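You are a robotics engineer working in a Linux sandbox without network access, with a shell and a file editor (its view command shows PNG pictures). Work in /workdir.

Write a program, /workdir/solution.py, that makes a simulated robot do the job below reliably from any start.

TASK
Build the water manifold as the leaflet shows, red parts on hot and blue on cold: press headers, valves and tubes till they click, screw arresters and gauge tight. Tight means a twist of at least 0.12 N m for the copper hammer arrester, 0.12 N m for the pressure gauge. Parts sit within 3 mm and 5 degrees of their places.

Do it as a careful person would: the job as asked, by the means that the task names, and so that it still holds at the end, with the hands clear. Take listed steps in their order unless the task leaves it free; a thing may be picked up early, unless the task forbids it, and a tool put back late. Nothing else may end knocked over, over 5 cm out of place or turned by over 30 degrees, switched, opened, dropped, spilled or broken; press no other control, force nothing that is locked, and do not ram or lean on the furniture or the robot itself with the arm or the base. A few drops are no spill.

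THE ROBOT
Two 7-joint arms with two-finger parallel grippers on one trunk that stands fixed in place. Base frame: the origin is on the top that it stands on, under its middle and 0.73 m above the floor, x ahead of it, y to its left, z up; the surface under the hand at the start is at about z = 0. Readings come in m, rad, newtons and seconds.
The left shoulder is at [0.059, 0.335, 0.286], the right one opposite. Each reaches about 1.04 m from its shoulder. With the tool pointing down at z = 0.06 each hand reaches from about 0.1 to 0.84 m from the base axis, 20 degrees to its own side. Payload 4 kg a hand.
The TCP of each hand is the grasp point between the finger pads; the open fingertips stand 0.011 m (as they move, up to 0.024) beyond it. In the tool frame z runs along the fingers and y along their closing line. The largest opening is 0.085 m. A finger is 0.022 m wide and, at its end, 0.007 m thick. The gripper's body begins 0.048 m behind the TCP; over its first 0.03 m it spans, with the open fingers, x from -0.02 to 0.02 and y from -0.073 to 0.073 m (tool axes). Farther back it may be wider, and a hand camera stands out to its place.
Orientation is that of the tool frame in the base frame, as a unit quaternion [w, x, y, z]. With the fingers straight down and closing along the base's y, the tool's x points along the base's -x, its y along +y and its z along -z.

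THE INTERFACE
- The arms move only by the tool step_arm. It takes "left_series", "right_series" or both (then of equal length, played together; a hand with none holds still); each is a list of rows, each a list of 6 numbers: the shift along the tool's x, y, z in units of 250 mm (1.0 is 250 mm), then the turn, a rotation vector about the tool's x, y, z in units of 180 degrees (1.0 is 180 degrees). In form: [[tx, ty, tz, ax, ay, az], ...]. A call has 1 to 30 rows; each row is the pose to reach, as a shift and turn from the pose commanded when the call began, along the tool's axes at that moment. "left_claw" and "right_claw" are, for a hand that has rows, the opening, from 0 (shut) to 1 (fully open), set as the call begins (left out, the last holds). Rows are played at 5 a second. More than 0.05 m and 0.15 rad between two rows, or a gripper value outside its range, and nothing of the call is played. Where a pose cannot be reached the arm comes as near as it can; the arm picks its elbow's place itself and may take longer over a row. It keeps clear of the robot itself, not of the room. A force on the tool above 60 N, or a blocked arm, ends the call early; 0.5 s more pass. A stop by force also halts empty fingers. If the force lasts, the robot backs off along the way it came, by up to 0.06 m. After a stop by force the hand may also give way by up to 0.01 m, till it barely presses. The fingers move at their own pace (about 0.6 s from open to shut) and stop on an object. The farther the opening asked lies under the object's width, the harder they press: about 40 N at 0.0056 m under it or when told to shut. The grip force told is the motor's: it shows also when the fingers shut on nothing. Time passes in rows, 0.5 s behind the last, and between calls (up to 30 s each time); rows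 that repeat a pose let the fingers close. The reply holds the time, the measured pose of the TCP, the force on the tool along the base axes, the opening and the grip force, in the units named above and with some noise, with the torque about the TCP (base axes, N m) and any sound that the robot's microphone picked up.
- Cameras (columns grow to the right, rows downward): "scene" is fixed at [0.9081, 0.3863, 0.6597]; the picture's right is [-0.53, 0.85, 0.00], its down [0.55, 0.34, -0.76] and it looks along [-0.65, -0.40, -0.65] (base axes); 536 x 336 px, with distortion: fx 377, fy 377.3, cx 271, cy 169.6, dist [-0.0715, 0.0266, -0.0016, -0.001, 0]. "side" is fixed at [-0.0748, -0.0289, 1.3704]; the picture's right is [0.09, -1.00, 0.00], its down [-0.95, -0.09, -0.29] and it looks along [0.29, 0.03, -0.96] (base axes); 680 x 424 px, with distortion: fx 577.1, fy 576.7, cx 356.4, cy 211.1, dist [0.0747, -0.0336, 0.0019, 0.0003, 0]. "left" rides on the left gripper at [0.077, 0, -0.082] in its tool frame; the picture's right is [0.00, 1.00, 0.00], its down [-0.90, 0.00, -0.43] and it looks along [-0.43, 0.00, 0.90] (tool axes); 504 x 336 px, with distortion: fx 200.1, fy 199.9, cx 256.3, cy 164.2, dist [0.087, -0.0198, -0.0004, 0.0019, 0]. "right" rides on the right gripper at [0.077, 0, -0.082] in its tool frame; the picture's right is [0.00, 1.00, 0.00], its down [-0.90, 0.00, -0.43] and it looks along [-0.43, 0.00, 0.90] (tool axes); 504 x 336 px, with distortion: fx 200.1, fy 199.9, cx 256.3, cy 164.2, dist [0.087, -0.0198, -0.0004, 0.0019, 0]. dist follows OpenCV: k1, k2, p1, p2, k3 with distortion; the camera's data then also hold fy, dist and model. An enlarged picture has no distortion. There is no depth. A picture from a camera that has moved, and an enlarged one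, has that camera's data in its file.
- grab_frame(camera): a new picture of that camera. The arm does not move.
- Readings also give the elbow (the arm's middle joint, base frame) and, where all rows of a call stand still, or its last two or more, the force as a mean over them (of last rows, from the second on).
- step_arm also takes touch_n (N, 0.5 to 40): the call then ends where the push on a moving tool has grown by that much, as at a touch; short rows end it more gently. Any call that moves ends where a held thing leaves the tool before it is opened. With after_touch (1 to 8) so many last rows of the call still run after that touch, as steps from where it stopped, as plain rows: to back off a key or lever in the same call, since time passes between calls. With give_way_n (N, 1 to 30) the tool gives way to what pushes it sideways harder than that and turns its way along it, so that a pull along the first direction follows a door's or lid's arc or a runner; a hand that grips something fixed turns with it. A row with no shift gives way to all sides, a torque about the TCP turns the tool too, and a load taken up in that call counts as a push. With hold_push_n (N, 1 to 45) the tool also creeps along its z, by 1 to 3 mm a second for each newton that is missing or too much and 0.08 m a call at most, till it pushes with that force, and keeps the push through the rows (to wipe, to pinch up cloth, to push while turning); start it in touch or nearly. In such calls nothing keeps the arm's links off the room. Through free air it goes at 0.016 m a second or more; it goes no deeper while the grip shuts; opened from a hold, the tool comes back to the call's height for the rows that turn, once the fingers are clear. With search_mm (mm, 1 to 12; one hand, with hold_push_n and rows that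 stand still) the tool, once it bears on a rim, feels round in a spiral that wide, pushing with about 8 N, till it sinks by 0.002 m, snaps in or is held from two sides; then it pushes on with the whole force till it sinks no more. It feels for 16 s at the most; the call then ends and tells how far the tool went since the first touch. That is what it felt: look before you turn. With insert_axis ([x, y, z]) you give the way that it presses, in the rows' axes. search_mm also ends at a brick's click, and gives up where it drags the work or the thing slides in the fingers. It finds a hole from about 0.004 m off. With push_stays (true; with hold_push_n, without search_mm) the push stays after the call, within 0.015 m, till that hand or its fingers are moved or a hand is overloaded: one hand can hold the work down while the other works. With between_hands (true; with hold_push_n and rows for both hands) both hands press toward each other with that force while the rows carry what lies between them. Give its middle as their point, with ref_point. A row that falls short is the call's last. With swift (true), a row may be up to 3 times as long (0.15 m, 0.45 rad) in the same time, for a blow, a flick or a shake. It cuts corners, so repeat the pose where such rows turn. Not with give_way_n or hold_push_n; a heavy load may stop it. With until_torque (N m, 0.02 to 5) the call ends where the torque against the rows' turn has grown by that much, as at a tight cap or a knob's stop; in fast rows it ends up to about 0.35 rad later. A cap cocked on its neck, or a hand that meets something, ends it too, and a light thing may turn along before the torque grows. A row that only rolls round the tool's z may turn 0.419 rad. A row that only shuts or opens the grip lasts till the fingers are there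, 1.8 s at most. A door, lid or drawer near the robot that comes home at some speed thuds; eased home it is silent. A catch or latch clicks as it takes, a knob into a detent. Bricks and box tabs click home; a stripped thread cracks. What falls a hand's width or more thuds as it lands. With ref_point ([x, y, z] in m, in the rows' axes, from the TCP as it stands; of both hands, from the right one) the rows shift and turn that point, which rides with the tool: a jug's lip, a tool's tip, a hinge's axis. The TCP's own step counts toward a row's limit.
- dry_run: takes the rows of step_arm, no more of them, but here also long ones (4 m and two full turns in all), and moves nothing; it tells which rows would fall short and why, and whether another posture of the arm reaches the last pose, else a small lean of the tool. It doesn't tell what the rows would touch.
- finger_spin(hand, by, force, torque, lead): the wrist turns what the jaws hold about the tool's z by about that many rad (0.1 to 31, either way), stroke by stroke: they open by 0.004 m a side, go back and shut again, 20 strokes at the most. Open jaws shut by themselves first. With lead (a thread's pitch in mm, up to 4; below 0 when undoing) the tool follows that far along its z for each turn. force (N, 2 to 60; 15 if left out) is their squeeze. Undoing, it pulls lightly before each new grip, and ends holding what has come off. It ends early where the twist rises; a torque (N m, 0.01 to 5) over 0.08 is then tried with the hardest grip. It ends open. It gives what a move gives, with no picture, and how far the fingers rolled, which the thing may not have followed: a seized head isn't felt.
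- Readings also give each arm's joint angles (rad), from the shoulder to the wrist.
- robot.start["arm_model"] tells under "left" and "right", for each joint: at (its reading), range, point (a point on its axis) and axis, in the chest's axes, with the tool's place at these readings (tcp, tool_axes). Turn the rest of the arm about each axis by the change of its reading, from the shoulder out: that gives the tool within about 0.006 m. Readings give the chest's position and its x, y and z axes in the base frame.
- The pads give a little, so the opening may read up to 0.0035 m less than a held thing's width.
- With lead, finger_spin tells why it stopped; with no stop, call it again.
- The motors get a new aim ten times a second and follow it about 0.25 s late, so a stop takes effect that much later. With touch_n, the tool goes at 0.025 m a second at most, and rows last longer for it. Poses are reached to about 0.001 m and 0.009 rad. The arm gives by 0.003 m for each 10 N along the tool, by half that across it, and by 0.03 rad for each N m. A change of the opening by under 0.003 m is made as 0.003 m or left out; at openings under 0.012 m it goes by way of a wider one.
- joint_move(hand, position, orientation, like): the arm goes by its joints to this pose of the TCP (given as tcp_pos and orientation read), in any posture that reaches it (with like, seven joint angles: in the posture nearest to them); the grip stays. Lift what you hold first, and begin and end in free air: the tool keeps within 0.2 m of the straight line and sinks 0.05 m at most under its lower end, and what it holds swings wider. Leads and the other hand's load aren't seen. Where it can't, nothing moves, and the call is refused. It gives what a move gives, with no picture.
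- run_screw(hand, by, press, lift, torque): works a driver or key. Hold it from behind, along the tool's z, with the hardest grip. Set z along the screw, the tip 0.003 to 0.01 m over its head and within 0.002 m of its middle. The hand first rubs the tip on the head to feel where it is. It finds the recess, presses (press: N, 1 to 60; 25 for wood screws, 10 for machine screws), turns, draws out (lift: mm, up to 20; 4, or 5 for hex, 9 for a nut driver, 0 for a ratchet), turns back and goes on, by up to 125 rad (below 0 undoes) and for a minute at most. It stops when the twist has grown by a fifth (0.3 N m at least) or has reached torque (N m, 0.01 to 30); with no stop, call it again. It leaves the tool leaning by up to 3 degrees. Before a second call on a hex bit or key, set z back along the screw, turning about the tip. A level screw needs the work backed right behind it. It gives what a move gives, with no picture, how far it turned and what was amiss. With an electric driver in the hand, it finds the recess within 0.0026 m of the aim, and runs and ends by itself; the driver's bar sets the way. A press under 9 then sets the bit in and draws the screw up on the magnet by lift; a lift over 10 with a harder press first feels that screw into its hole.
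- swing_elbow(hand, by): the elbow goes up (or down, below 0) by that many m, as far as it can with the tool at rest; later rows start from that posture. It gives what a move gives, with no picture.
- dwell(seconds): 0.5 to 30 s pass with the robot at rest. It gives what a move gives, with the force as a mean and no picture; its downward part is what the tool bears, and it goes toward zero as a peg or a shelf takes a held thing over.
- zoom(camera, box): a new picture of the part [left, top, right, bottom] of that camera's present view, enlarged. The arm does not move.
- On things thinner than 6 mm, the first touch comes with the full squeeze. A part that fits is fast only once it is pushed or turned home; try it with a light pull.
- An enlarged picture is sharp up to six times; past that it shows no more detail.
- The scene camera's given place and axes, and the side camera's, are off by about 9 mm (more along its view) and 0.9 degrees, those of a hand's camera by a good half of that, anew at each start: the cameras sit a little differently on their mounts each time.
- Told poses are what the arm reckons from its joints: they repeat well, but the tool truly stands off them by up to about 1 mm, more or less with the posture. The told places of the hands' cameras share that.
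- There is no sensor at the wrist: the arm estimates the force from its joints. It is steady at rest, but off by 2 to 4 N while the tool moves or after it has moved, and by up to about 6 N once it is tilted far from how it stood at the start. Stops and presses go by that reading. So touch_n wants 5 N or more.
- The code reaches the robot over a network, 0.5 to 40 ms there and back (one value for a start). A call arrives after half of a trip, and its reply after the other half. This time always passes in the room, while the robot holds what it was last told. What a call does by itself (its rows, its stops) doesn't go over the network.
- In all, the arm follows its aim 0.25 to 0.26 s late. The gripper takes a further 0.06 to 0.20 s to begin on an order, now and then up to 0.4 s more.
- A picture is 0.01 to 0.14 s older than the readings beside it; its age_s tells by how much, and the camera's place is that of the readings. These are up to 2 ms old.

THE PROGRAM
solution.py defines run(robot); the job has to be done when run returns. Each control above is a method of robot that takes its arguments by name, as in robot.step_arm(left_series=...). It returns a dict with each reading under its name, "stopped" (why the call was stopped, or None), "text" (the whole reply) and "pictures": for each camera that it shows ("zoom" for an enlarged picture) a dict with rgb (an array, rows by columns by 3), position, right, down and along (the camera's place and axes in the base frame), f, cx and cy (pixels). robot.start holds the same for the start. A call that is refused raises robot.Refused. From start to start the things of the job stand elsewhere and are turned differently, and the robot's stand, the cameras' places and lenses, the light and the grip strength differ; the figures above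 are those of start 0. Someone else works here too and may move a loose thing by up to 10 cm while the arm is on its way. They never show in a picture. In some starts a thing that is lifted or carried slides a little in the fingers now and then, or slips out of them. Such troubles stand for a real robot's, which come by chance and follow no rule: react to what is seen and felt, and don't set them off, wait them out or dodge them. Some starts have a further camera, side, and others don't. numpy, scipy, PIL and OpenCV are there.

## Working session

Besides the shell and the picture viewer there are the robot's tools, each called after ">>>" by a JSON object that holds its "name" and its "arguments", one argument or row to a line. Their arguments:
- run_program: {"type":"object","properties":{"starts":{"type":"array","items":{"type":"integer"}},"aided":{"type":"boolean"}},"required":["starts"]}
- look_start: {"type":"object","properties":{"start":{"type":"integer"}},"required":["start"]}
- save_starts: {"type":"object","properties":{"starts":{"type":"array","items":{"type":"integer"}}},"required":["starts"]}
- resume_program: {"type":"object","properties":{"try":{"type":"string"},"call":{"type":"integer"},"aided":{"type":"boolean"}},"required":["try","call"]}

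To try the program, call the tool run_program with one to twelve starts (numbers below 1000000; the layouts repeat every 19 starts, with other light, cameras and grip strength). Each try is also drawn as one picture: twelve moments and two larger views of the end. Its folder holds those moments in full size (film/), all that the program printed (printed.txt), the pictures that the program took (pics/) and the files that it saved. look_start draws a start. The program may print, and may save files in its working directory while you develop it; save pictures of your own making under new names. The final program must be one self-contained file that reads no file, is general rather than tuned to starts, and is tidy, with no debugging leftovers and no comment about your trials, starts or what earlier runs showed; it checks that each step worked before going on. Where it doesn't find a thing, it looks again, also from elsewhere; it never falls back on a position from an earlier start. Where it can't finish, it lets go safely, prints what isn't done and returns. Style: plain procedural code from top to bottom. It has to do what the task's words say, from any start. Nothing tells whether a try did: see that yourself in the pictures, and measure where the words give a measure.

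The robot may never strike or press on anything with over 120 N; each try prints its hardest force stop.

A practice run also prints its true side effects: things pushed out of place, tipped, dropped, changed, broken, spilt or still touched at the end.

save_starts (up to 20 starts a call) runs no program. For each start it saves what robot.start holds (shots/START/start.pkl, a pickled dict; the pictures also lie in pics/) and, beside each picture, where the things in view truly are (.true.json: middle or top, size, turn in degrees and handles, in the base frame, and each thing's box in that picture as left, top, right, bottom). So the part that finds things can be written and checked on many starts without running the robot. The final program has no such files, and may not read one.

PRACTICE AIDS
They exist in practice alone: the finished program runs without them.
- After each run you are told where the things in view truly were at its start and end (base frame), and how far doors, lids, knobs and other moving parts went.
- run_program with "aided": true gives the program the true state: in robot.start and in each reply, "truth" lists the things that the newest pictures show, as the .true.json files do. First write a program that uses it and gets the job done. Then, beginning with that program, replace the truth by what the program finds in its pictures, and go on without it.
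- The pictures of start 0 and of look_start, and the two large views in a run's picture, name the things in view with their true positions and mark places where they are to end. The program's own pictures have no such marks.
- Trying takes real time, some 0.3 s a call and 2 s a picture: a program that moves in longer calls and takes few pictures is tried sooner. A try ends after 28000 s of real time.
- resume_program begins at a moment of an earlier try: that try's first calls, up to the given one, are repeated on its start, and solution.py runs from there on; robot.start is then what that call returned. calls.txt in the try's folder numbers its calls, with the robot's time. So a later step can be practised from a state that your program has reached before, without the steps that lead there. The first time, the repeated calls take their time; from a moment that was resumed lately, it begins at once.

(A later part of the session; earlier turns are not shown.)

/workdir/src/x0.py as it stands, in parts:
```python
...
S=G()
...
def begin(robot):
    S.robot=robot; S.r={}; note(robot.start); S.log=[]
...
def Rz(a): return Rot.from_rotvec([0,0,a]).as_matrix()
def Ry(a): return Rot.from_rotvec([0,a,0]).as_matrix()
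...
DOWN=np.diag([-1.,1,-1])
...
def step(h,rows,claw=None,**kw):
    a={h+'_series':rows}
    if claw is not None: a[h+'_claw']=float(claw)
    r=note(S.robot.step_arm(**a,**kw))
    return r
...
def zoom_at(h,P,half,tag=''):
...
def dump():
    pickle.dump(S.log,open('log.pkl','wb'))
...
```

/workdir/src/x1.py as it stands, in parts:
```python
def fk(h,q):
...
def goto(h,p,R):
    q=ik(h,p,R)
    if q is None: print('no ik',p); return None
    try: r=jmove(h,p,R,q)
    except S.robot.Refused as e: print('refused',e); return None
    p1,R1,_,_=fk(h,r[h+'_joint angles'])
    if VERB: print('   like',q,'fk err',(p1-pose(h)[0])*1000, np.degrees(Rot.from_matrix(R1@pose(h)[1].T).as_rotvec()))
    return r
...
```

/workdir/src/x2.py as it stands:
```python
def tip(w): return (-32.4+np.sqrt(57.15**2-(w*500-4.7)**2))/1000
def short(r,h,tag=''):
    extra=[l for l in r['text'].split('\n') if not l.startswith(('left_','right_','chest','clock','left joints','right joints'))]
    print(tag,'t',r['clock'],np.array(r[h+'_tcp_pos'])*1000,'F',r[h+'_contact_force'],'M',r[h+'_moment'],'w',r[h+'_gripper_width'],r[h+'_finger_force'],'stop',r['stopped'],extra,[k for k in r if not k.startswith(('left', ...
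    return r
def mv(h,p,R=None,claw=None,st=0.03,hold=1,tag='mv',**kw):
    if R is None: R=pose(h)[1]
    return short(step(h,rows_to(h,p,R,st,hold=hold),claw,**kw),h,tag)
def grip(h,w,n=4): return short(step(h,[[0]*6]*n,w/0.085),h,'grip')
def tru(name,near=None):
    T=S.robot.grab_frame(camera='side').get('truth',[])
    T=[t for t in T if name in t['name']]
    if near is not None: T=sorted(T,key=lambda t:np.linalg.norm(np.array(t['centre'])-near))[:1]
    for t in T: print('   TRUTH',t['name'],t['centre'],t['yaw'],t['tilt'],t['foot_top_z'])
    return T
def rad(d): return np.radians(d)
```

>>> {"name": "run_program", "arguments": {
  "starts": [0],
  "aided": true
}}

```text
start 0: the program ran to its end; ended at 194 s after 69 calls; force stops 1, the hardest at 70 N; side effects: none; picture: runs/007_start0/film.png
truly, at the start (base frame, m): hot water header middle [0.403, 0.028, 0.026], turned -85.0 degrees; cold water header middle [0.464, -0.006, 0.026], turned -91.0 degrees; copper hammer arrester middle [0.442, 0.195, 0.014], turned 163.0 degrees; copper hammer arrester middle [0.459, -0.339, 0.014], turned 33.0 degrees; pressure gauge middle [0.466, -0.203, 0.024], turned -47.0 degrees; blue handled valve middle [0.147, -0.116, 0.011], turned 0.0 degrees; blue handled valve middle [0.302, -0.165, 0.012], turned 56.0 degrees; blue handled valve middle [0.324, -0.369, 0.011], turned -10.0 degrees; red handled valve middle [0.127, 0.04, 0.011], turned 13.0 degrees; red handled valve middle [0.341, 0.262, 0.011], turned 71.0 degrees; red handled valve middle [0.497, 0.296, 0.011], turned -77.0 degrees; red tube middle [0.24, 0.342, 0.051], turned -90.0 degrees; red tube middle [0.3, 0.342, 0.051], turned -90.0 degrees; red tube middle [0.36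, 0.342, 0.051], turned -90.0 degrees; blue tube middle [0.24, -0.288, 0.051], turned -90.0 degrees; blue tube middle [0.3, -0.288, 0.051], turned -90.0 degrees
truly, at the end (base frame, m): hot water header middle [0.176, 0.069, 0.026], turned -99.0 degrees; cold water header middle [0.328, 0.027, 0.044], turned -90.0 degrees; copper hammer arrester middle [0.442, 0.195, 0.014], turned 163.0 degrees; copper hammer arrester middle [0.459, -0.339, 0.014], turned 33.0 degrees; pressure gauge middle [0.328, -0.083, 0.076], turned -45.0 degrees; blue handled valve middle [0.147, -0.116, 0.011], turned 0.0 degrees; blue handled valve middle [0.302, -0.165, 0.012], turned 56.0 degrees; blue handled valve middle [0.324, -0.369, 0.011], turned -10.0 degrees; red handled valve middle [0.124, 0.041, 0.011], turned 15.0 degrees; red handled valve middle [0.341, 0.262, 0.011], turned 71.0 degrees; red handled valve middle [0.497, 0.296, 0.011], turned -77.0 degrees; red tube middle [0.24, 0.342, 0.051], turned -90.0 degrees; red tube middle [0.3, 0.342, 0.051], turned -90.0 degrees; red tube middle [0.36, 0.342, 0.051], turned -90.0 degrees; blue tube middle [0.24, -0.288, 0.051], turned -90.0 degrees; blue tube middle [0.3, -0.288, 0.051], turned -90.0 degrees
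p None ['stops so far: 1, the hardest at 70 N'] ['stops so far']
   TRUTH pressure gauge [0.466, -0.204, 0.123] -46.0 1 [0.098, 0.147]
mv t 85.4 [328.1 -82.8 149.6] F [-0.5, 1.5, -1.4] M [-0.19, 0.05, 0.06] w 0.0479 39.5 stop None ['stops so far: 1, the hardest at 70 N'] ['stops so far']
mv t 86.3 [327.8 -83.4 122.8] F [0.6, 1.3, 0.2] M [-0.02, 0.21, -0.18] w 0.0479 40.0 stop None ['stops so far: 1, the hardest at 70 N'] ['stops so far']
mv t 87.3 [328.7 -83.  122. ] F [-1.2, 2.3, 0.2] M [-0.33, -0.07, -0.08] w 0.0479 40.0 stop None ['stops so far: 1, the hardest at 70 N'] ['stops so far']
touch t 89.6 [327.3 -82.5 109.5] F [-1.0, 2.2, 2.8] M [-0.36, 0.06, 0.13] w 0.0479 38.9 stop stopped in row 9 (right hand): the force on the tool changed by as much as was asked; the commanded pose now lies on the row's line, as far along as the tool got ['stops so far: 1, the hardest at 70 N', "stopped in row 9 (right hand): the force on the tool changed by as much as was asked; the commanded pose now lies on the row's line, as far along as the tool got"] ['stops so far', 'stopped in row 9 (right hand)']
   TRUTH pressure gauge [0.328, -0.083, 0.082] -46.0 0 [0.058, 0.106]
push t 91.8 [327.3 -82.5 109.4] F [-4.2, 2.1, 7.9] M [-0.37, 0.09, 0.11] w 0.0479 39.6 stop None ['stops so far: 1, the hardest at 70 N'] ['stops so far']
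   TRUTH pressure gauge [0.328, -0.083, 0.082] -46.0 0 [0.058, 0.106]
spin t 141.5 [327.5 -82.5 106.7] F [0.9, 2.0, -0.3] M [-0.22, 0.14, 0.02] w 0.0707 0.2 stop None ['stops so far: 1, the hardest at 70 N', 'fingers rolled: 12.008', 'strokes: 5'] ['stops so far', 'fingers rolled', 'strokes']
   TRUTH pressure gauge [0.328, -0.083, 0.078] -14.0 0 [0.054, 0.102]
spin t 182.3 [327.8 -82.7 105.7] F [1.2, 3.4, -0.8] M [-0.38, 0.26, 0.0] w 0.0711 0.1 stop the twist at the wrist rose to the torque asked for ['stops so far: 1, the hardest at 70 N', 'fingers rolled: 6.144', 'strokes: 4', 'stopped: the twist at the wrist rose to the torque asked for'] ['stops so far', 'fingers rolled', 'strokes']
   TRUTH pressure gauge [0.328, -0.083, 0.076] -44.0 0 [0.052, 0.1]
spin t 194.2 [327.5 -83.1 105.9] F [-0.1, 1.8, 0.2] M [-0.27, 0.0, -0.17] w 0.0711 0.1 stop the twist at the wrist rose to the torque asked for ['stops so far: 1, the hardest at 70 N', 'fingers rolled: 0.035', 'strokes: 2', 'stopped: the twist at the wrist rose to the torque asked for'] ['stops so far', 'fingers rolled', 'strokes']
   TRUTH pressure gauge [0.328, -0.083, 0.076] -45.0 0 [0.052, 0.1]
```

```bash
cd /workdir; cat runs/006_start0/printed.txt | sed 's/stop None //; s/\[\] \[\]//' | cut -c1-400
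```

```text
cat: runs/006_start0/printed.txt: No such file or directory
```

```bash
cd /workdir; sed -i "s/'left joints','right joints'))\]/'left joints','right joints','stops so far','stopped'))]/; s/'stop',r\['stopped'\],extra,.*/(r['stopped'] or '')[:70],extra or '')/" src/x2.py; cat runs/007_start0/printed.txt | sed "s/stop None //; s/\[\] \[\]//; s/\['stops so far.*//" | cut -c1-330 | head -52
```

```text
grip t 18.5 [464.3  -5.6 149.9] F [0.1, 0.3, -1.1] M [0.1, 0.15, -0.16] w 0.0395 0.0 
mv t 20.0 [463.7  -6.   37.6] F [0.2, 2.8, 1.4] M [-0.44, 0.01, -0.13] w 0.0395 0.1 
grip t 21.6 [463.8  -6.2  37.6] F [-0.9, 1.4, 1.8] M [-0.18, -0.2, -0.12] w 0.0301 39.8 
mv t 22.9 [463.7  -5.7 100.1] F [-0.2, 2.8, -1.8] M [-0.28, 0.09, -0.13] w 0.0301 39.9 
   TRUTH cold water header [0.464, -0.005, 0.089] -91.0 1 [0.062, 0.115]
mv t 24.7 [328.   27.9  99.4] F [-0.8, 2.2, -1.5] M [-0.32, -0.08, -0.26] w 0.0301 39.7 
mv t 25.7 [328.1  26.3  74.8] F [0.3, 2.7, -1.3] M [-0.35, 0.17, 0.04] w 0.0301 40.0 
mv t 26.6 [328.3  27.7  75.3] F [-0.8, 0.6, -0.7] M [-0.08, -0.11, -0.1] w 0.0301 39.9 
touch t 29.5 [327.3  26.7  56.8] F [0.7, 1.4, -0.1] M [-0.11, 0.16, -0.38] w 0.0301 39.9 stop stopped in row 12 (right hand): the force on the tool changed by as much as was asked; the commanded pose now lies on the row's line, as far along as the tool got ["stopped in row 12 (right hand): the force on the tool changed by as muc
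   TRUTH cold water header [0.328, 0.027, 0.045] -90.0 0 [0.019, 0.071]
push10 t 31.7 [327.7  26.8  56.4] F [-2.7, -1.6, 7.4] M [0.01, 0.18, -0.53] w 0.0301 39.7 
push20 t 33.8 [327.6  26.8  56.6] F [-4.0, -2.7, 18.2] M [-0.33, 0.24, -0.32] w 0.0301 39.6 
push30 t 36.0 [327.7  26.8  56.4] F [-7.1, -6.7, 29.5] M [-0.36, -0.12, -0.11] w 0.0301 39.9 
push45 t 38.1 [327.5  26.4  55.1] F [-10.5, -10.4, 44.3] M [-0.5, 0.04, -0.03] w 0.0301 39.4 ['heard: snap'] ['heard']
   TRUTH cold water header [0.328, 0.027, 0.044] -90.0 0 [0.018, 0.069]
grip t 40.5 [327.4  26.4  55. ] F [-1.4, 2.9, 0.4] M [-0.25, -0.15, -0.07] w 0.0403 0.0 
mv t 42.1 [328.4  27.7 129.6] F [0.3, 3.2, 0.4] M [-0.4, 0.05, -0.2] w 0.0403 0.0 
   TRUTH cold water header [0.328, 0.027, 0.044] -90.0 0 [0.018, 0.069]
grip t 44.9 [402.7  28.  150.3] F [-0.3, 3.0, -0.8] M [-0.47, -0.04, -0.17] w 0.0403 0.1 
mv t 46.4 [402.3  27.1  37.5] F [-2.5, 1.4, 2.3] M [-0.16, -0.35, -0.1] w 0.0403 0.0 
grip t 47.9 [402.3  27.3  37.6] F [-0.7, 1.5, 1.8] M [0.02, 0.14, 0.04] w 0.0301 39.9 
mv t 49.3 [402.5  28.4 100.2] F [0.1, 2.5, -1.4] M [-0.19, -0.04, -0.25] w 0.0301 39.4 
   TRUTH hot water header [0.403, 0.029, 0.088] -85.0 0 [0.063, 0.114]
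mv t 51.1 [311.1  30.8 123.7] F [-0.4, 1.4, -0.1] M [-0.2, -0.09, -0.17] w 0.0 28.9 stop stopped in row 6 (right hand): the force on the tool passed its limit at 70 N (the readings are from after the stop); the commanded pose is now the measured one 
mv t 52.4 [242.1  26.2  74.5] F [-0.3, 2.6, 0.8] M [-0.33, 0.02, -0.21] w 0.0 29.0 
mv t 53.4 [241.7  27.2  75.6] F [0.0, 0.8, 0.0] M [-0.11, 0.02, -0.11] w 0.0 28.5 
touch t 56.8 [242.2  27.2  49.4] F [0.5, 1.3, 0.1] M [-0.07, 0.27, -0.06] w 0.0 29.0 
   TRUTH hot water header [0.176, 0.069, 0.026] -99.0 59 [0.0, 0.052]
push10 t 58.9 [242.2  26.8  39. ] F [-2.0, 0.8, 9.1] M [-0.61, -0.09, -0.16] w 0.0 28.7 
push20 t 61.1 [242.2  26.9  39. ] F [-3.3, -1.8, 20.6] M [-0.69, -0.06, -0.16] w 0.0 28.8 
push30 t 63.2 [242.2  26.9  38.9] F [-4.3, -3.8, 29.6] M [-0.77, -0.03, -0.15] w 0.0 28.8 
push45 t 65.4 [242.2  26.9  38.9] F [-6.0, -6.9, 43.6] M [-0.87, -0.01, -0.15] w 0.0 28.5 
   TRUTH hot water header [0.176, 0.069, 0.026] -99.0 59 [0.0, 0.052]
grip t 68.0 [242.2  26.6  39. ] F [-0.7, 2.1, -0.5] M [-0.22, -0.17, -0.1] w 0.0399 0.1 
mv t 69.6 [241.9  26.7 130.9] F [0.9, 1.1, 0.4] M [-0.15, 0.18, -0.09] w 0.0399 0.1 
   TRUTH hot water header [0.176, 0.069, 0.026] -99.0 59 [0.0, 0.052]
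grip t 78.6 [ 465.7 -202.9  150.2] F [1.3, 1.1, -0.1] M [-0.08, 0.3, -0.14] w 0.0619 0.1 
mv t 80.1 [ 465.6 -202.7   51.7] F [-0.6, 2.0, 0.0] M [-0.2, -0.03, -0.09] w 0.0619 0.0 
grip t 81.7 [ 465.7 -202.7   51.9] F [-0.6, 2.5, 0.0] M [-0.28, 0.03, -0.07] w 0.0479 40.0 
mv t 83.2 [ 466.  -203.   150.4] F [-0.2, 2.1, -2.3] M [-0.29, 0.11, -0.06] w 0.0479 39.8 
   TRUTH pressure gauge [0.466, -0.204, 0.123] -46.0 1 [0.098, 0.147]
mv t 85.4 [328.1 -82.8 149.6] F [-0.5, 1.5, -1.4] M [-0.19, 0.05, 0.06] w 0.0479 39.5 
mv t 86.3 [327.8 -83.4 122.8] F [0.6, 1.3, 0.2] M [-0.02, 0.21, -0.18] w 0.0479 40.0 
mv t 87.3 [328.7 -83.  122. ] F [-1.2, 2.3, 0.2] M [-0.33, -0.07, -0.08] w 0.0479 40.0 
touch t 89.6 [327.3 -82.5 109.5] F [-1.0, 2.2, 2.8] M [-0.36, 0.06, 0.13] w 0.0479 38.9 stop stopped in row 9 (right hand): the force on the tool changed by as much as was asked; the commanded pose now lies on the row's line, as far along as the tool got 
   TRUTH pressure gauge [0.328, -0.083, 0.082] -46.0 0 [0.058, 0.106]
push t 91.8 [327.3 -82.5 109.4] F [-4.2, 2.1, 7.9] M [-0.37, 0.09, 0.11] w 0.0479 39.6 
   TRUTH pressure gauge [0.328, -0.083, 0.082] -46.0 0 [0.058, 0.106]
spin t 141.5 [327.5 -82.5 106.7] F [0.9, 2.0, -0.3] M [-0.22, 0.14, 0.02] w 0.0707 0.2 
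   TRUTH pressure gauge [0.328, -0.083, 0.078] -14.0 0 [0.054, 0.102]
spin t 182.3 [327.8 -82.7 105.7] F [1.2, 3.4, -0.8] M [-0.38, 0.26, 0.0] w 0.0711 0.1 stop the twist at the wrist rose to the torque asked for 
   TRUTH pressure gauge [0.328, -0.083, 0.076] -44.0 0 [0.052, 0.1]
```

View /workdir/runs/007_start0/film.png

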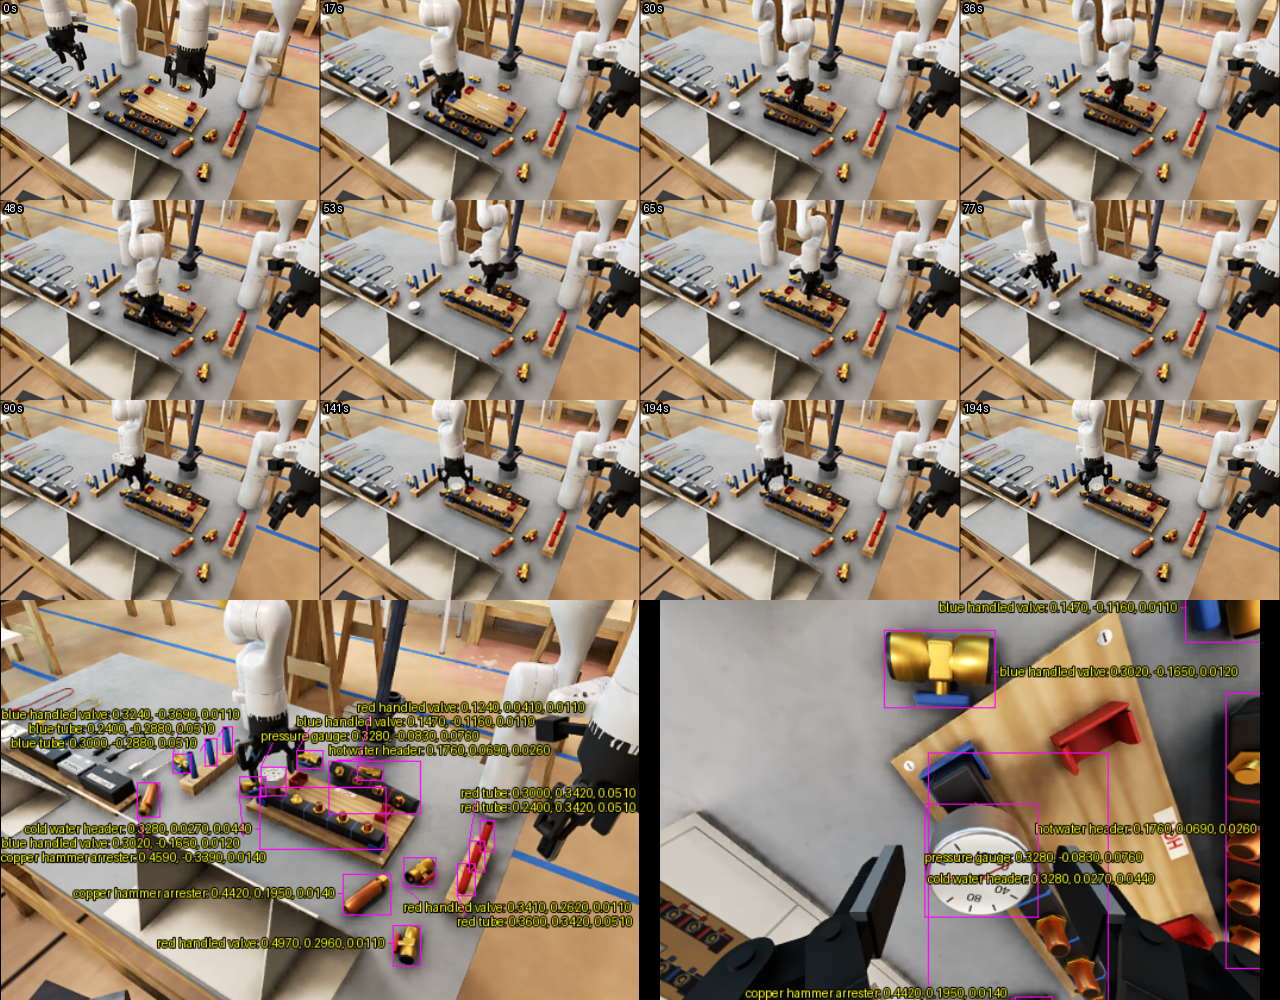

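```bash
cd /workdir
cat > exp/e5.py <<'EOF'
def run(robot):
    begin(robot); t0=time.time()
    def T(s): print('REAL',s,round(time.time()-t0,1),'sim',S.r['clock'])
    goto('left',[0.45,0.45,0.3],Rz(1.0)@DOWN); T('jm')
    h='right'
    for name,c,yaw,x in(('cold',[0.464,-0.006],-91,0.328),('hot',[0.4026,0.028],-85,0.242)):
        R=Rz(rad(yaw+180))@DOWN; z=0.014+tip(0.03)
        goto(h,c+[0.15],R); grip(h,0.04)
        mv(h,c+[z],R); grip(h,0); mv(h,c+[0.14],R)
        R=Rz(rad(90))@DOWN
        mv(h,[x,0.027,0.14],R); mv(h,[x,0.027,z+0.037],R)
        mv(h,[x,0.027,z+0.012],R,st=0.004,touch_n=6,tag='touch')
        for f in (20,30,38,45):
            if 'heard' in short(step(h,[[0]*6]*6,hold_push_n=f),h,'push%d'%f): break
        grip(h,0.04); mv(h,[x,0.027,0.15],R); tru(name); T(name)
    goto('right',[0.45,-0.45,0.3],Rz(0.5)@DOWN)
    # valve: across the handle, 45 degrees
    h='left'; c=np.array([0.3395,0.2567,0.0127]); a=rad(-19.3)
    R=Rz(a+np.pi)@Ry(-rad(35))@DOWN; c=c+0.006*np.array([-np.sin(a),np.cos(a),0]); p=c-R[:,2]*(tip(0.038)-0.006)
    goto(h,p-R[:,2]*0.06+[0,0,0.08],R); grip(h,0.05); mv(h,p+[0,0,0.05],R); zoom_at(h,c,0.04); mv(h,p,R,st=0.005,touch_n=10); grip(h,0); tru('red handled',c)
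    mv(h,p+[0,0,0.12],R); zoom_at(h,c+[0,0,0.12],0.04); tru('red handled',c+[0,0,0.12]); T('pick')
    R2=Rz(rad(135))@Ry(rad(55))@DOWN; c=np.array([0.41,0.0,0.03]); p=c-R2[:,2]*(tip(0.038)-0.006)
    goto(h,p+[0,0,0.12],R2); mv(h,p+[0,0,0.02],R2); tru('red handled',c); mv(h,p-[0,0,0.005],R2,st=0.004,touch_n=6); tru('red handled',c); grip(h,0.055); zoom_at(h,c,0.04)
    mv(h,p-R2[:,2]*0.03+[0,0,0.1],R2); t=tru('red handled',c)[0]; T('stand')
    c=np.array(t['centre']); R=Rz(rad(t['yaw']+90+180*(np.sin(rad(t['yaw']))>0)))@DOWN; z=0.035+tip(0.038); print('yaw',t['yaw'])
    goto(h,[c[0],c[1],0.16],R); mv(h,[c[0],c[1],z],R,st=0.005,touch_n=10); grip(h,0); mv(h,[c[0],c[1],0.16],R); zoom_at(h,[c[0],c[1],0.14],0.04); tru('red handled',[c[0],c[1],0.14])
    R=Rz(rad(180-t['yaw']))@R; q=[0.242-0.0062,0.027+0.0825]
    goto(h,q+[0.16],R); mv(h,q+[z+0.075],R); zoom_at(h,q+[0.09],0.045); tru('red handled',q+[0.1])
    mv(h,q+[z+0.045],R,st=0.004,touch_n=6,tag='touch'); tru('red handled',q+[0.1])
    for f in (10,20,30,38,45):
        if 'heard' in short(step(h,[[0]*6]*6,hold_push_n=f),h,'push%d'%f): break
    tru('red handled',q+[0.1]); short(step(h,[[0,0,0.0005,0,0,0]]*2),h); grip(h,0.05); mv(h,q+[0.18],R); tru('red handled',q+[0.1]); T('valve')
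    # tube
    R=Rz(rad(180))@DOWN; c=[0.36,0.342]; z=0.076+tip(0.016)
    goto(h,c+[0.2],R); grip(h,0.03); mv(h,c+[z],R); grip(h,0); mv(h,c+[0.25],R,st=0.01); zoom_at(h,c+[0.21],0.04); tru('red tube',c+[0.2])
    q=[0.242,0.027+0.0825]; goto(h,q+[0.25],R); mv(h,q+[z+0.115],R); zoom_at(h,q+[0.13],0.045)
    mv(h,q+[z+0.07],R,st=0.004,touch_n=6,tag='touch'); tru('red tube',q+[0.15])
    for f in (10,20,30,38,45):
        if 'heard' in short(step(h,[[0]*6]*6,hold_push_n=f),h,'push%d'%f): break
    grip(h,0.03); mv(h,q+[0.25],R); tru('red tube',q+[0.15]); zoom_at(h,q+[0.13],0.06); T('tube')
    for h in('left','right'): print(h,fk(h,np.zeros(7)))
    dump()
EOF
cat src/x0.py src/x1.py src/x2.py exp/e5.py > solution.py
```

```text
(no output)
```

>>> {"name": "run_program", "arguments": {
  "starts": [0,19,38],
  "aided": true
}}

```text
start 0: the program ran to its end; ended at 156 s after 89 calls; force stops 1, the hardest at 66 N; side effects: none; picture: runs/008_start0/film.png
truly, at the start (base frame, m): hot water header middle [0.403, 0.028, 0.026], turned -85.0 degrees; cold water header middle [0.464, -0.006, 0.026], turned -91.0 degrees; copper hammer arrester middle [0.442, 0.195, 0.014], turned 163.0 degrees; copper hammer arrester middle [0.459, -0.339, 0.014], turned 33.0 degrees; pressure gauge middle [0.466, -0.203, 0.024], turned -47.0 degrees; blue handled valve middle [0.147, -0.116, 0.011], turned 0.0 degrees; blue handled valve middle [0.302, -0.165, 0.012], turned 56.0 degrees; blue handled valve middle [0.324, -0.369, 0.011], turned -10.0 degrees; red handled valve middle [0.127, 0.04, 0.011], turned 13.0 degrees; red handled valve middle [0.341, 0.262, 0.011], turned 71.0 degrees; red handled valve middle [0.497, 0.296, 0.011], turned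 -77.0 degrees; red tube middle [0.24, 0.342, 0.051], turned -90.0 degrees; red tube middle [0.3, 0.342, 0.051], turned -90.0 degrees; red tube middle [0.36, 0.342, 0.051], turned -90.0 degrees; blue tube middle [0.24, -0.288, 0.051], turned -90.0 degrees; blue tube middle [0.3, -0.288, 0.051], turned -90.0 degrees
truly, at the end (base frame, m): hot water header middle [0.242, 0.027, 0.044], turned -90.0 degrees; cold water header middle [0.328, 0.027, 0.044], turned -90.0 degrees; copper hammer arrester middle [0.442, 0.195, 0.014], turned 163.0 degrees; copper hammer arrester middle [0.459, -0.339, 0.014], turned 33.0 degrees; pressure gauge middle [0.466, -0.203, 0.024], turned -47.0 degrees; blue handled valve middle [0.147, -0.116, 0.011], turned 0.0 degrees; blue handled valve middle [0.302, -0.165, 0.012], turned 56.0 degrees; blue handled valve middle [0.324, -0.369, 0.011], turned -10.0 degrees; red handled valve middle [0.127, 0.04, 0.011], turned 13.0 degrees; red handled valve middle [0.409, -0.009, 0.011], turned -20.0 degrees; red handled valve middle [0.497, 0.296, 0.011], turned -77.0 degrees; red tube middle [0.24, 0.342, 0.051], turned -90.0 degrees; red tube middle [0.3, 0.342, 0.051], turned -90.0 degrees; red tube middle [0.242, 0.108, 0.114], turned -78.0 degrees; blue tube middle [0.24, -0.288, 0.051], turned -90.0 degrees; blue tube middle [0.3, -0.288, 0.051], turned -90.0 degrees
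 132.0 [360.1 342.  100.5] F [-0.1, -1.2, 1.3] M [0.14, -0.07, 0.16] w 0.0157 39.7  
mv t 135.7 [359.8 342.  249.7] F [0.2, -0.9, -0.6] M [0.16, -0.28, -0.12] w 0.0157 39.9  
   TRUTH red tube [0.359, 0.342, 0.2] -90.0 0 [0.155, 0.245]
mv t 140.5 [242.1 109.8 215.1] F [0.0, -0.4, 1.4] M [0.03, -0.24, 0.14] w 0.0157 39.5  
touch t 143.7 [242.1 109.4 170.6] F [-0.2, -0.9, 0.7] M [0.12, -0.2, 0.07] w 0.0157 40.1  
   TRUTH red tube [0.242, 0.11, 0.121] -90.0 0 [0.076, 0.166]
push10 t 145.5 [242.3 109.4 163.5] F [-1.3, 0.6, 8.8] M [0.19, 0.02, 0.27] w 0.0157 39.8  
push20 t 147.2 [242.5 109.1 163.5] F [-0.6, 2.7, 21.3] M [0.34, 0.2, 0.2] w 0.0157 39.4  
push30 t 149.0 [243.2 108.6 163.7] F [-1.8, 3.6, 31.5] M [0.39, 0.14, 0.26] w 0.0157 40.6  
push38 t 150.7 [243.9 108.  159.7] F [-1.2, 3.6, 35.8] M [0.27, -0.06, 0.11] w 0.0157 40.1  
push45 t 152.4 [243.4 107.6 151.5] F [-2.2, 4.3, 42.1] M [0.36, -0.22, 0.12] w 0.0157 40.3  
grip t 154.5 [243.3 107.6 151.5] F [-0.1, -0.3, 0.5] M [-0.03, -0.15, 0.19] w 0.0301 0.1  
mv t 156.0 [240.5 111.4 233.4] F [0.1, -0.4, -0.3] M [0.22, -0.1, 0.04] w 0.0301 0.1  
   TRUTH red tube [0.242, 0.108, 0.114] -78.0 0 [0.069, 0.159]
REAL tube 151.3 sim 156.0
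left (array([0.0598, 0.3285, 1.3306]), array([[-1.    ,  0.    , -0.0002],
       [-0.    , -1.    ,  0.    ],
       [-0.0002,  0.    ,  1.    ]]), array([[0.06  , 0.33  , 0.1577],
       [0.06  , 0.3354, 0.286 ],
       [0.06  , 0.3417, 0.4964],
       [0.0599, 0.3353, 0.7068],
       [0.0599, 0.329 , 0.9152],
       [0.0599, 0.3288, 1.0211],
       [0.0598, 0.3286, 1.1886]]), array([[ 0.    ,  0.    , -1.    ],
       [ 0.    ,  1.    ,  0.    ],
       [-0.    ,  0.    ,  1.    ],
       [ 0.    ,  1.    , -0.    ],
       [-0.0001, -0.0001,  1.    ],
       [-0.    ,  1.    ,  0.    ],
       [-0.0002,  0.    ,  1.    ]]))
right (array([ 0.0598, -0.3287,  1.3307]), array([[-1.    , -0.0001, -0.0001],
       [ 0.0001, -1.    , -0.    ],
       [-0.0001, -0.    ,  1.    ]]), array([[ 0.06  , -0.33  ,  0.1577],
       [ 0.06  , -0.3354,  0.286 ],
       [ 0.06  , -0.3417,  0.4965],
       [ 0.0599, -0.3354,  0.7068],
       [ 0.06  , -0.329 ,  0.9153],
       [ 0.0599, -0.3288,  1.0212],
       [ 0.0599, -0.3287,  1.1887]]), array([[ 0.    ,  0.    ,  1.    ],
       [ 0.    ,  1.    ,  0.    ],
       [ 0.    , -0.    , -1.    ],
       [ 0.0001,  1.    , -0.    ],
       [ 0.    , -0.    , -1.    ],
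       [ 0.0001,  1.    , -0.0001],
       [ 0.0001,  0.    , -1.    ]]))

start 19: the program ran to its end; ended at 152 s after 88 calls; force stops 1, the hardest at 71 N; side effects: none; picture: runs/008_start19/film.png
truly, at the start (base frame, m): hot water header middle [0.403, 0.028, 0.026], turned -85.0 degrees; cold water header middle [0.464, -0.006, 0.026], turned -91.0 degrees; copper hammer arrester middle [0.442, 0.195, 0.014], turned 163.0 degrees; copper hammer arrester middle [0.459, -0.339, 0.014], turned 33.0 degrees; pressure gauge middle [0.466, -0.203, 0.024], turned -47.0 degrees; blue handled valve middle [0.147, -0.116, 0.011], turned 0.0 degrees; blue handled valve middle [0.302, -0.165, 0.012], turned 56.0 degrees; blue handled valve middle [0.324, -0.369, 0.011], turned -10.0 degrees; red handled valve middle [0.127, 0.04, 0.011], turned 13.0 degrees; red handled valve middle [0.341, 0.262, 0.011], turned 71.0 degrees; red handled valve middle [0.497, 0.296, 0.011], turned -77.0 degrees; red tube middle [0.24, 0.342, 0.051], turned -90.0 degrees; red tube middle [0.3, 0.342, 0.051], turned -90.0 degrees; red tube middle [0.36, 0.342, 0.051], turned -90.0 degrees; blue tube middle [0.24, -0.288, 0.051], turned -90.0 degrees; blue tube middle [0.3, -0.288, 0.051], turned -90.0 degrees
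truly, at the end (base frame, m): hot water header middle [0.242, 0.027, 0.044], turned -90.0 degrees; cold water header middle [0.328, 0.027, 0.044], turned -90.0 degrees; copper hammer arrester middle [0.442, 0.195, 0.014], turned 163.0 degrees; copper hammer arrester middle [0.459, -0.339, 0.014], turned 33.0 degrees; pressure gauge middle [0.466, -0.203, 0.024], turned -47.0 degrees; blue handled valve middle [0.147, -0.116, 0.011], turned 0.0 degrees; blue handled valve middle [0.302, -0.165, 0.012], turned 56.0 degrees; blue handled valve middle [0.324, -0.369, 0.011], turned -10.0 degrees; red handled valve middle [0.127, 0.04, 0.011], turned 13.0 degrees; red handled valve middle [0.397, -0.021, 0.011], turned 2.0 degrees; red handled valve middle [0.497, 0.296, 0.011], turned -77.0 degrees; red tube middle [0.24, 0.342, 0.051], turned -90.0 degrees; red tube middle [0.3, 0.342, 0.051], turned -90.0 degrees; red tube middle [0.242, 0.107, 0.114], turned -82.0 degrees; blue tube middle [0.24, -0.288, 0.051], turned -90.0 degrees; blue tube middle [0.3, -0.288, 0.051], turned -90.0 degrees
 
grip t 128.2 [360.3 342.4 100.8] F [0.1, 0.8, 0.9] M [-0.11, 0.03, 0.06] w 0.0156 40.7  
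mv t 131.9 [359.6 340.7 250. ] F [0.0, 1.3, 0.3] M [-0.16, 0.02, 0.01] w 0.0156 40.6  
   TRUTH red tube [0.36, 0.341, 0.2] -90.0 0 [0.155, 0.245]
mv t 136.5 [242.4 109.5 215.5] F [-0.3, 1.1, 2.0] M [-0.2, 0.0, 0.12] w 0.0156 41.2  
touch t 139.6 [241.7 109.1 171. ] F [0.2, 1.1, 1.0] M [-0.19, 0.02, 0.13] w 0.0156 40.8  
   TRUTH red tube [0.242, 0.109, 0.121] -90.0 0 [0.076, 0.166]
push10 t 141.3 [241.8 108.7 164. ] F [-1.4, 1.8, 9.8] M [0.0, -0.04, 0.17] w 0.0156 41.2  
push20 t 143.0 [241.8 108.5 164. ] F [-2.2, 2.7, 20.0] M [0.06, -0.01, 0.16] w 0.0156 40.6  
push30 t 144.7 [242.1 108.  163.7] F [-2.9, 3.8, 29.9] M [0.12, 0.06, 0.15] w 0.0156 40.6  
push38 t 146.4 [243.2 107.7 160.1] F [-2.4, 2.9, 35.2] M [0.15, 0.06, 0.1] w 0.0156 40.8  
push45 t 148.1 [243.1 107.2 150.7] F [-2.6, 3.1, 39.2] M [0.1, 0.16, 0.06] w 0.0156 40.5  
grip t 150.2 [243.  107.1 150.6] F [-0.4, 0.0, -0.1] M [-0.06, -0.03, 0.07] w 0.0299 0.0  
mv t 151.7 [240.8 111.2 234.9] F [-0.5, 0.9, -1.0] M [-0.14, 0.0, -0.06] w 0.0299 0.0  
   TRUTH red tube [0.242, 0.107, 0.114] -82.0 0 [0.069, 0.159]
REAL tube 148.0 sim 151.7
left (array([0.06  , 0.3287, 1.3307]), array([[-1.    , -0.0001, -0.0002],
       [ 0.0001, -1.    ,  0.0001],
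       [-0.0002,  0.0001,  1.    ]]), array([[0.06  , 0.33  , 0.1577],
       [0.06  , 0.3354, 0.286 ],
       [0.06  , 0.3417, 0.4964],
       [0.06  , 0.3354, 0.7068],
       [0.06  , 0.329 , 0.9152],
       [0.06  , 0.3289, 1.0212],
       [0.06  , 0.3287, 1.1886]]), array([[ 0.    ,  0.    , -1.    ],
       [ 0.0001,  1.    ,  0.    ],
       [-0.0001,  0.0001,  1.    ],
       [ 0.0002,  1.    , -0.    ],
       [-0.0001,  0.0001,  1.    ],
       [ 0.0001,  1.    , -0.0001],
       [-0.0002,  0.0001,  1.    ]]))
right (array([ 0.0601, -0.3287,  1.3307]), array([[-1.    , -0.0001,  0.0002],
       [ 0.0001, -1.    ,  0.0001],
       [ 0.0002,  0.0001,  1.    ]]), array([[ 0.06  , -0.33  ,  0.1577],
       [ 0.06  , -0.3354,  0.286 ],
       [ 0.0599, -0.3418,  0.4964],
       [ 0.06  , -0.3354,  0.7068],
       [ 0.0599, -0.3291,  0.9152],
       [ 0.06  , -0.3288,  1.0212],
       [ 0.0601, -0.3287,  1.1886]]), array([[ 0.    ,  0.    ,  1.    ],
       [ 0.0001,  1.    ,  0.    ],
       [ 0.    ,  0.    , -1.    ],
       [ 0.    ,  1.    , -0.    ],
       [-0.0001, -0.    , -1.    ],
       [ 0.    ,  1.    , -0.    ],
       [-0.0002, -0.0001, -1.    ]]))

start 38: the program ran to its end; ended at 161 s after 93 calls; force stops 0; side effects: none; picture: runs/008_start38/film.png
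truly, at the start (base frame, m): hot water header middle [0.403, 0.028, 0.026], turned -85.0 degrees; cold water header middle [0.464, -0.006, 0.026], turned -91.0 degrees; copper hammer arrester middle [0.442, 0.195, 0.014], turned 163.0 degrees; copper hammer arrester middle [0.459, -0.339, 0.014], turned 33.0 degrees; pressure gauge middle [0.466, -0.203, 0.024], turned -47.0 degrees; blue handled valve middle [0.147, -0.116, 0.011], turned 0.0 degrees; blue handled valve middle [0.302, -0.165, 0.012], turned 56.0 degrees; blue handled valve middle [0.324, -0.369, 0.011], turned -10.0 degrees; red handled valve middle [0.127, 0.04, 0.011], turned 13.0 degrees; red handled valve middle [0.341, 0.262, 0.011], turned 71.0 degrees; red handled valve middle [0.497, 0.296, 0.011], turned -77.0 degrees; red tube middle [0.24, 0.342, 0.051], turned -90.0 degrees; red tube middle [0.3, 0.342, 0.051], turned -90.0 degrees; red tube middle [0.36, 0.342, 0.051], turned -90.0 degrees; blue tube middle [0.24, -0.288, 0.051], turned -90.0 degrees; blue tube middle [0.3, -0.288, 0.051], turned -90.0 degrees
truly, at the end (base frame, m): hot water header middle [0.242, 0.027, 0.045], turned -90.0 degrees; cold water header middle [0.494, -0.028, 0.026], turned -94.0 degrees; copper hammer arrester middle [0.442, 0.195, 0.014], turned 163.0 degrees; copper hammer arrester middle [0.459, -0.339, 0.014], turned 33.0 degrees; pressure gauge middle [0.466, -0.203, 0.024], turned -47.0 degrees; blue handled valve middle [0.147, -0.116, 0.011], turned 0.0 degrees; blue handled valve middle [0.302, -0.165, 0.012], turned 56.0 degrees; blue handled valve middle [0.324, -0.369, 0.011], turned -10.0 degrees; red handled valve middle [0.127, 0.04, 0.011], turned 13.0 degrees; red handled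 valve middle [0.179, 0.056, 0.011], turned -3.0 degrees; red handled valve middle [0.497, 0.296, 0.011], turned -77.0 degrees; red tube middle [0.24, 0.342, 0.051], turned -90.0 degrees; red tube middle [0.3, 0.342, 0.051], turned -90.0 degrees; red tube middle [0.243, 0.106, 0.115], turned -76.0 degrees; blue tube middle [0.24, -0.288, 0.051], turned -90.0 degrees; blue tube middle [0.3, -0.288, 0.051], turned -90.0 degrees
t 136.2 [359.3 342.2 100.5] F [-0.7, 1.0, 0.7] M [-0.08, -0.13, -0.03] w 0.0157 40.9  
mv t 139.9 [360.7 342.5 250.1] F [-0.6, 0.3, -0.7] M [0.03, -0.11, -0.08] w 0.0157 42.0  
   TRUTH red tube [0.361, 0.342, 0.201] -90.0 1 [0.156, 0.246]
mv t 144.7 [242.1 109.6 216. ] F [-0.1, 0.2, 0.0] M [0.08, -0.06, 0.1] w 0.0157 42.3  
touch t 147.9 [241.9 109.  170.4] F [0.1, 0.6, -0.7] M [0.0, -0.08, 0.04] w 0.0157 41.6  
   TRUTH red tube [0.242, 0.109, 0.121] -90.0 0 [0.076, 0.166]
push10 t 149.6 [242.4 108.7 164. ] F [-1.4, 1.3, 11.6] M [0.27, 0.03, 0.03] w 0.0157 41.2  
push20 t 151.3 [242.7 108.4 163.6] F [-1.0, 3.0, 18.6] M [0.12, 0.04, 0.01] w 0.0157 41.5  
push30 t 153.1 [243.9 107.5 163.5] F [-1.9, 4.2, 30.4] M [0.18, 0.04, 0.02] w 0.0157 42.2  
push38 t 154.8 [244.6 107.2 158.9] F [-1.8, 2.7, 35.1] M [0.33, -0.09, 0.04] w 0.0157 41.9  
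push45 t 156.5 [244.3 106.2 151.3] F [-1.7, 3.3, 42.1] M [0.33, 0.05, 0.05] w 0.015 42.2  
grip t 159.0 [244.3 106.3 152.4] F [0.1, 0.1, 0.0] M [0.05, -0.04, -0.03] w 0.0301 0.0  
mv t 160.5 [241.2 112.3 232.5] F [0.4, 0.7, -0.3] M [-0.03, -0.03, 0.0] w 0.0301 0.1  
   TRUTH red tube [0.243, 0.106, 0.115] -76.0 0 [0.07, 0.16]
REAL tube 160.6 sim 160.5
left (array([0.06  , 0.3286, 1.3306]), array([[-1.    ,  0.0004, -0.    ],
       [-0.0004, -1.    ,  0.    ],
       [-0.    ,  0.    ,  1.    ]]), array([[0.06  , 0.33  , 0.1577],
       [0.06  , 0.3354, 0.286 ],
       [0.06  , 0.3418, 0.4964],
       [0.0601, 0.3353, 0.7068],
       [0.0601, 0.329 , 0.9151],
       [0.06  , 0.3288, 1.0211],
       [0.06  , 0.3286, 1.1886]]), array([[ 0.    ,  0.    , -1.    ],
       [-0.0001,  1.    ,  0.    ],
       [-0.    , -0.    ,  1.    ],
       [-0.0001,  1.    , -0.    ],
       [-0.0001, -0.    ,  1.    ],
       [-0.0002,  1.    , -0.    ],
       [-0.    ,  0.    ,  1.    ]]))
right (array([ 0.0602, -0.3286,  1.3307]), array([[-1.    ,  0.    ,  0.0001],
       [-0.    , -1.    ,  0.0001],
       [ 0.0001,  0.0001,  1.    ]]), array([[ 0.06  , -0.33  ,  0.1577],
       [ 0.06  , -0.3353,  0.286 ],
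       [ 0.06  , -0.3417,  0.4965],
       [ 0.0601, -0.3354,  0.7069],
       [ 0.0601, -0.329 ,  0.9153],
       [ 0.0601, -0.3287,  1.0212],
       [ 0.0602, -0.3286,  1.1887]]), array([[ 0.    ,  0.    ,  1.    ],
       [ 0.    ,  1.    ,  0.    ],
       [-0.0001, -0.    , -1.    ],
       [ 0.0001,  1.    , -0.0001],
       [-0.0002, -0.    , -1.    ],
       [ 0.    ,  1.    , -0.0001],
       [-0.0001, -0.0001, -1.    ]]))
```

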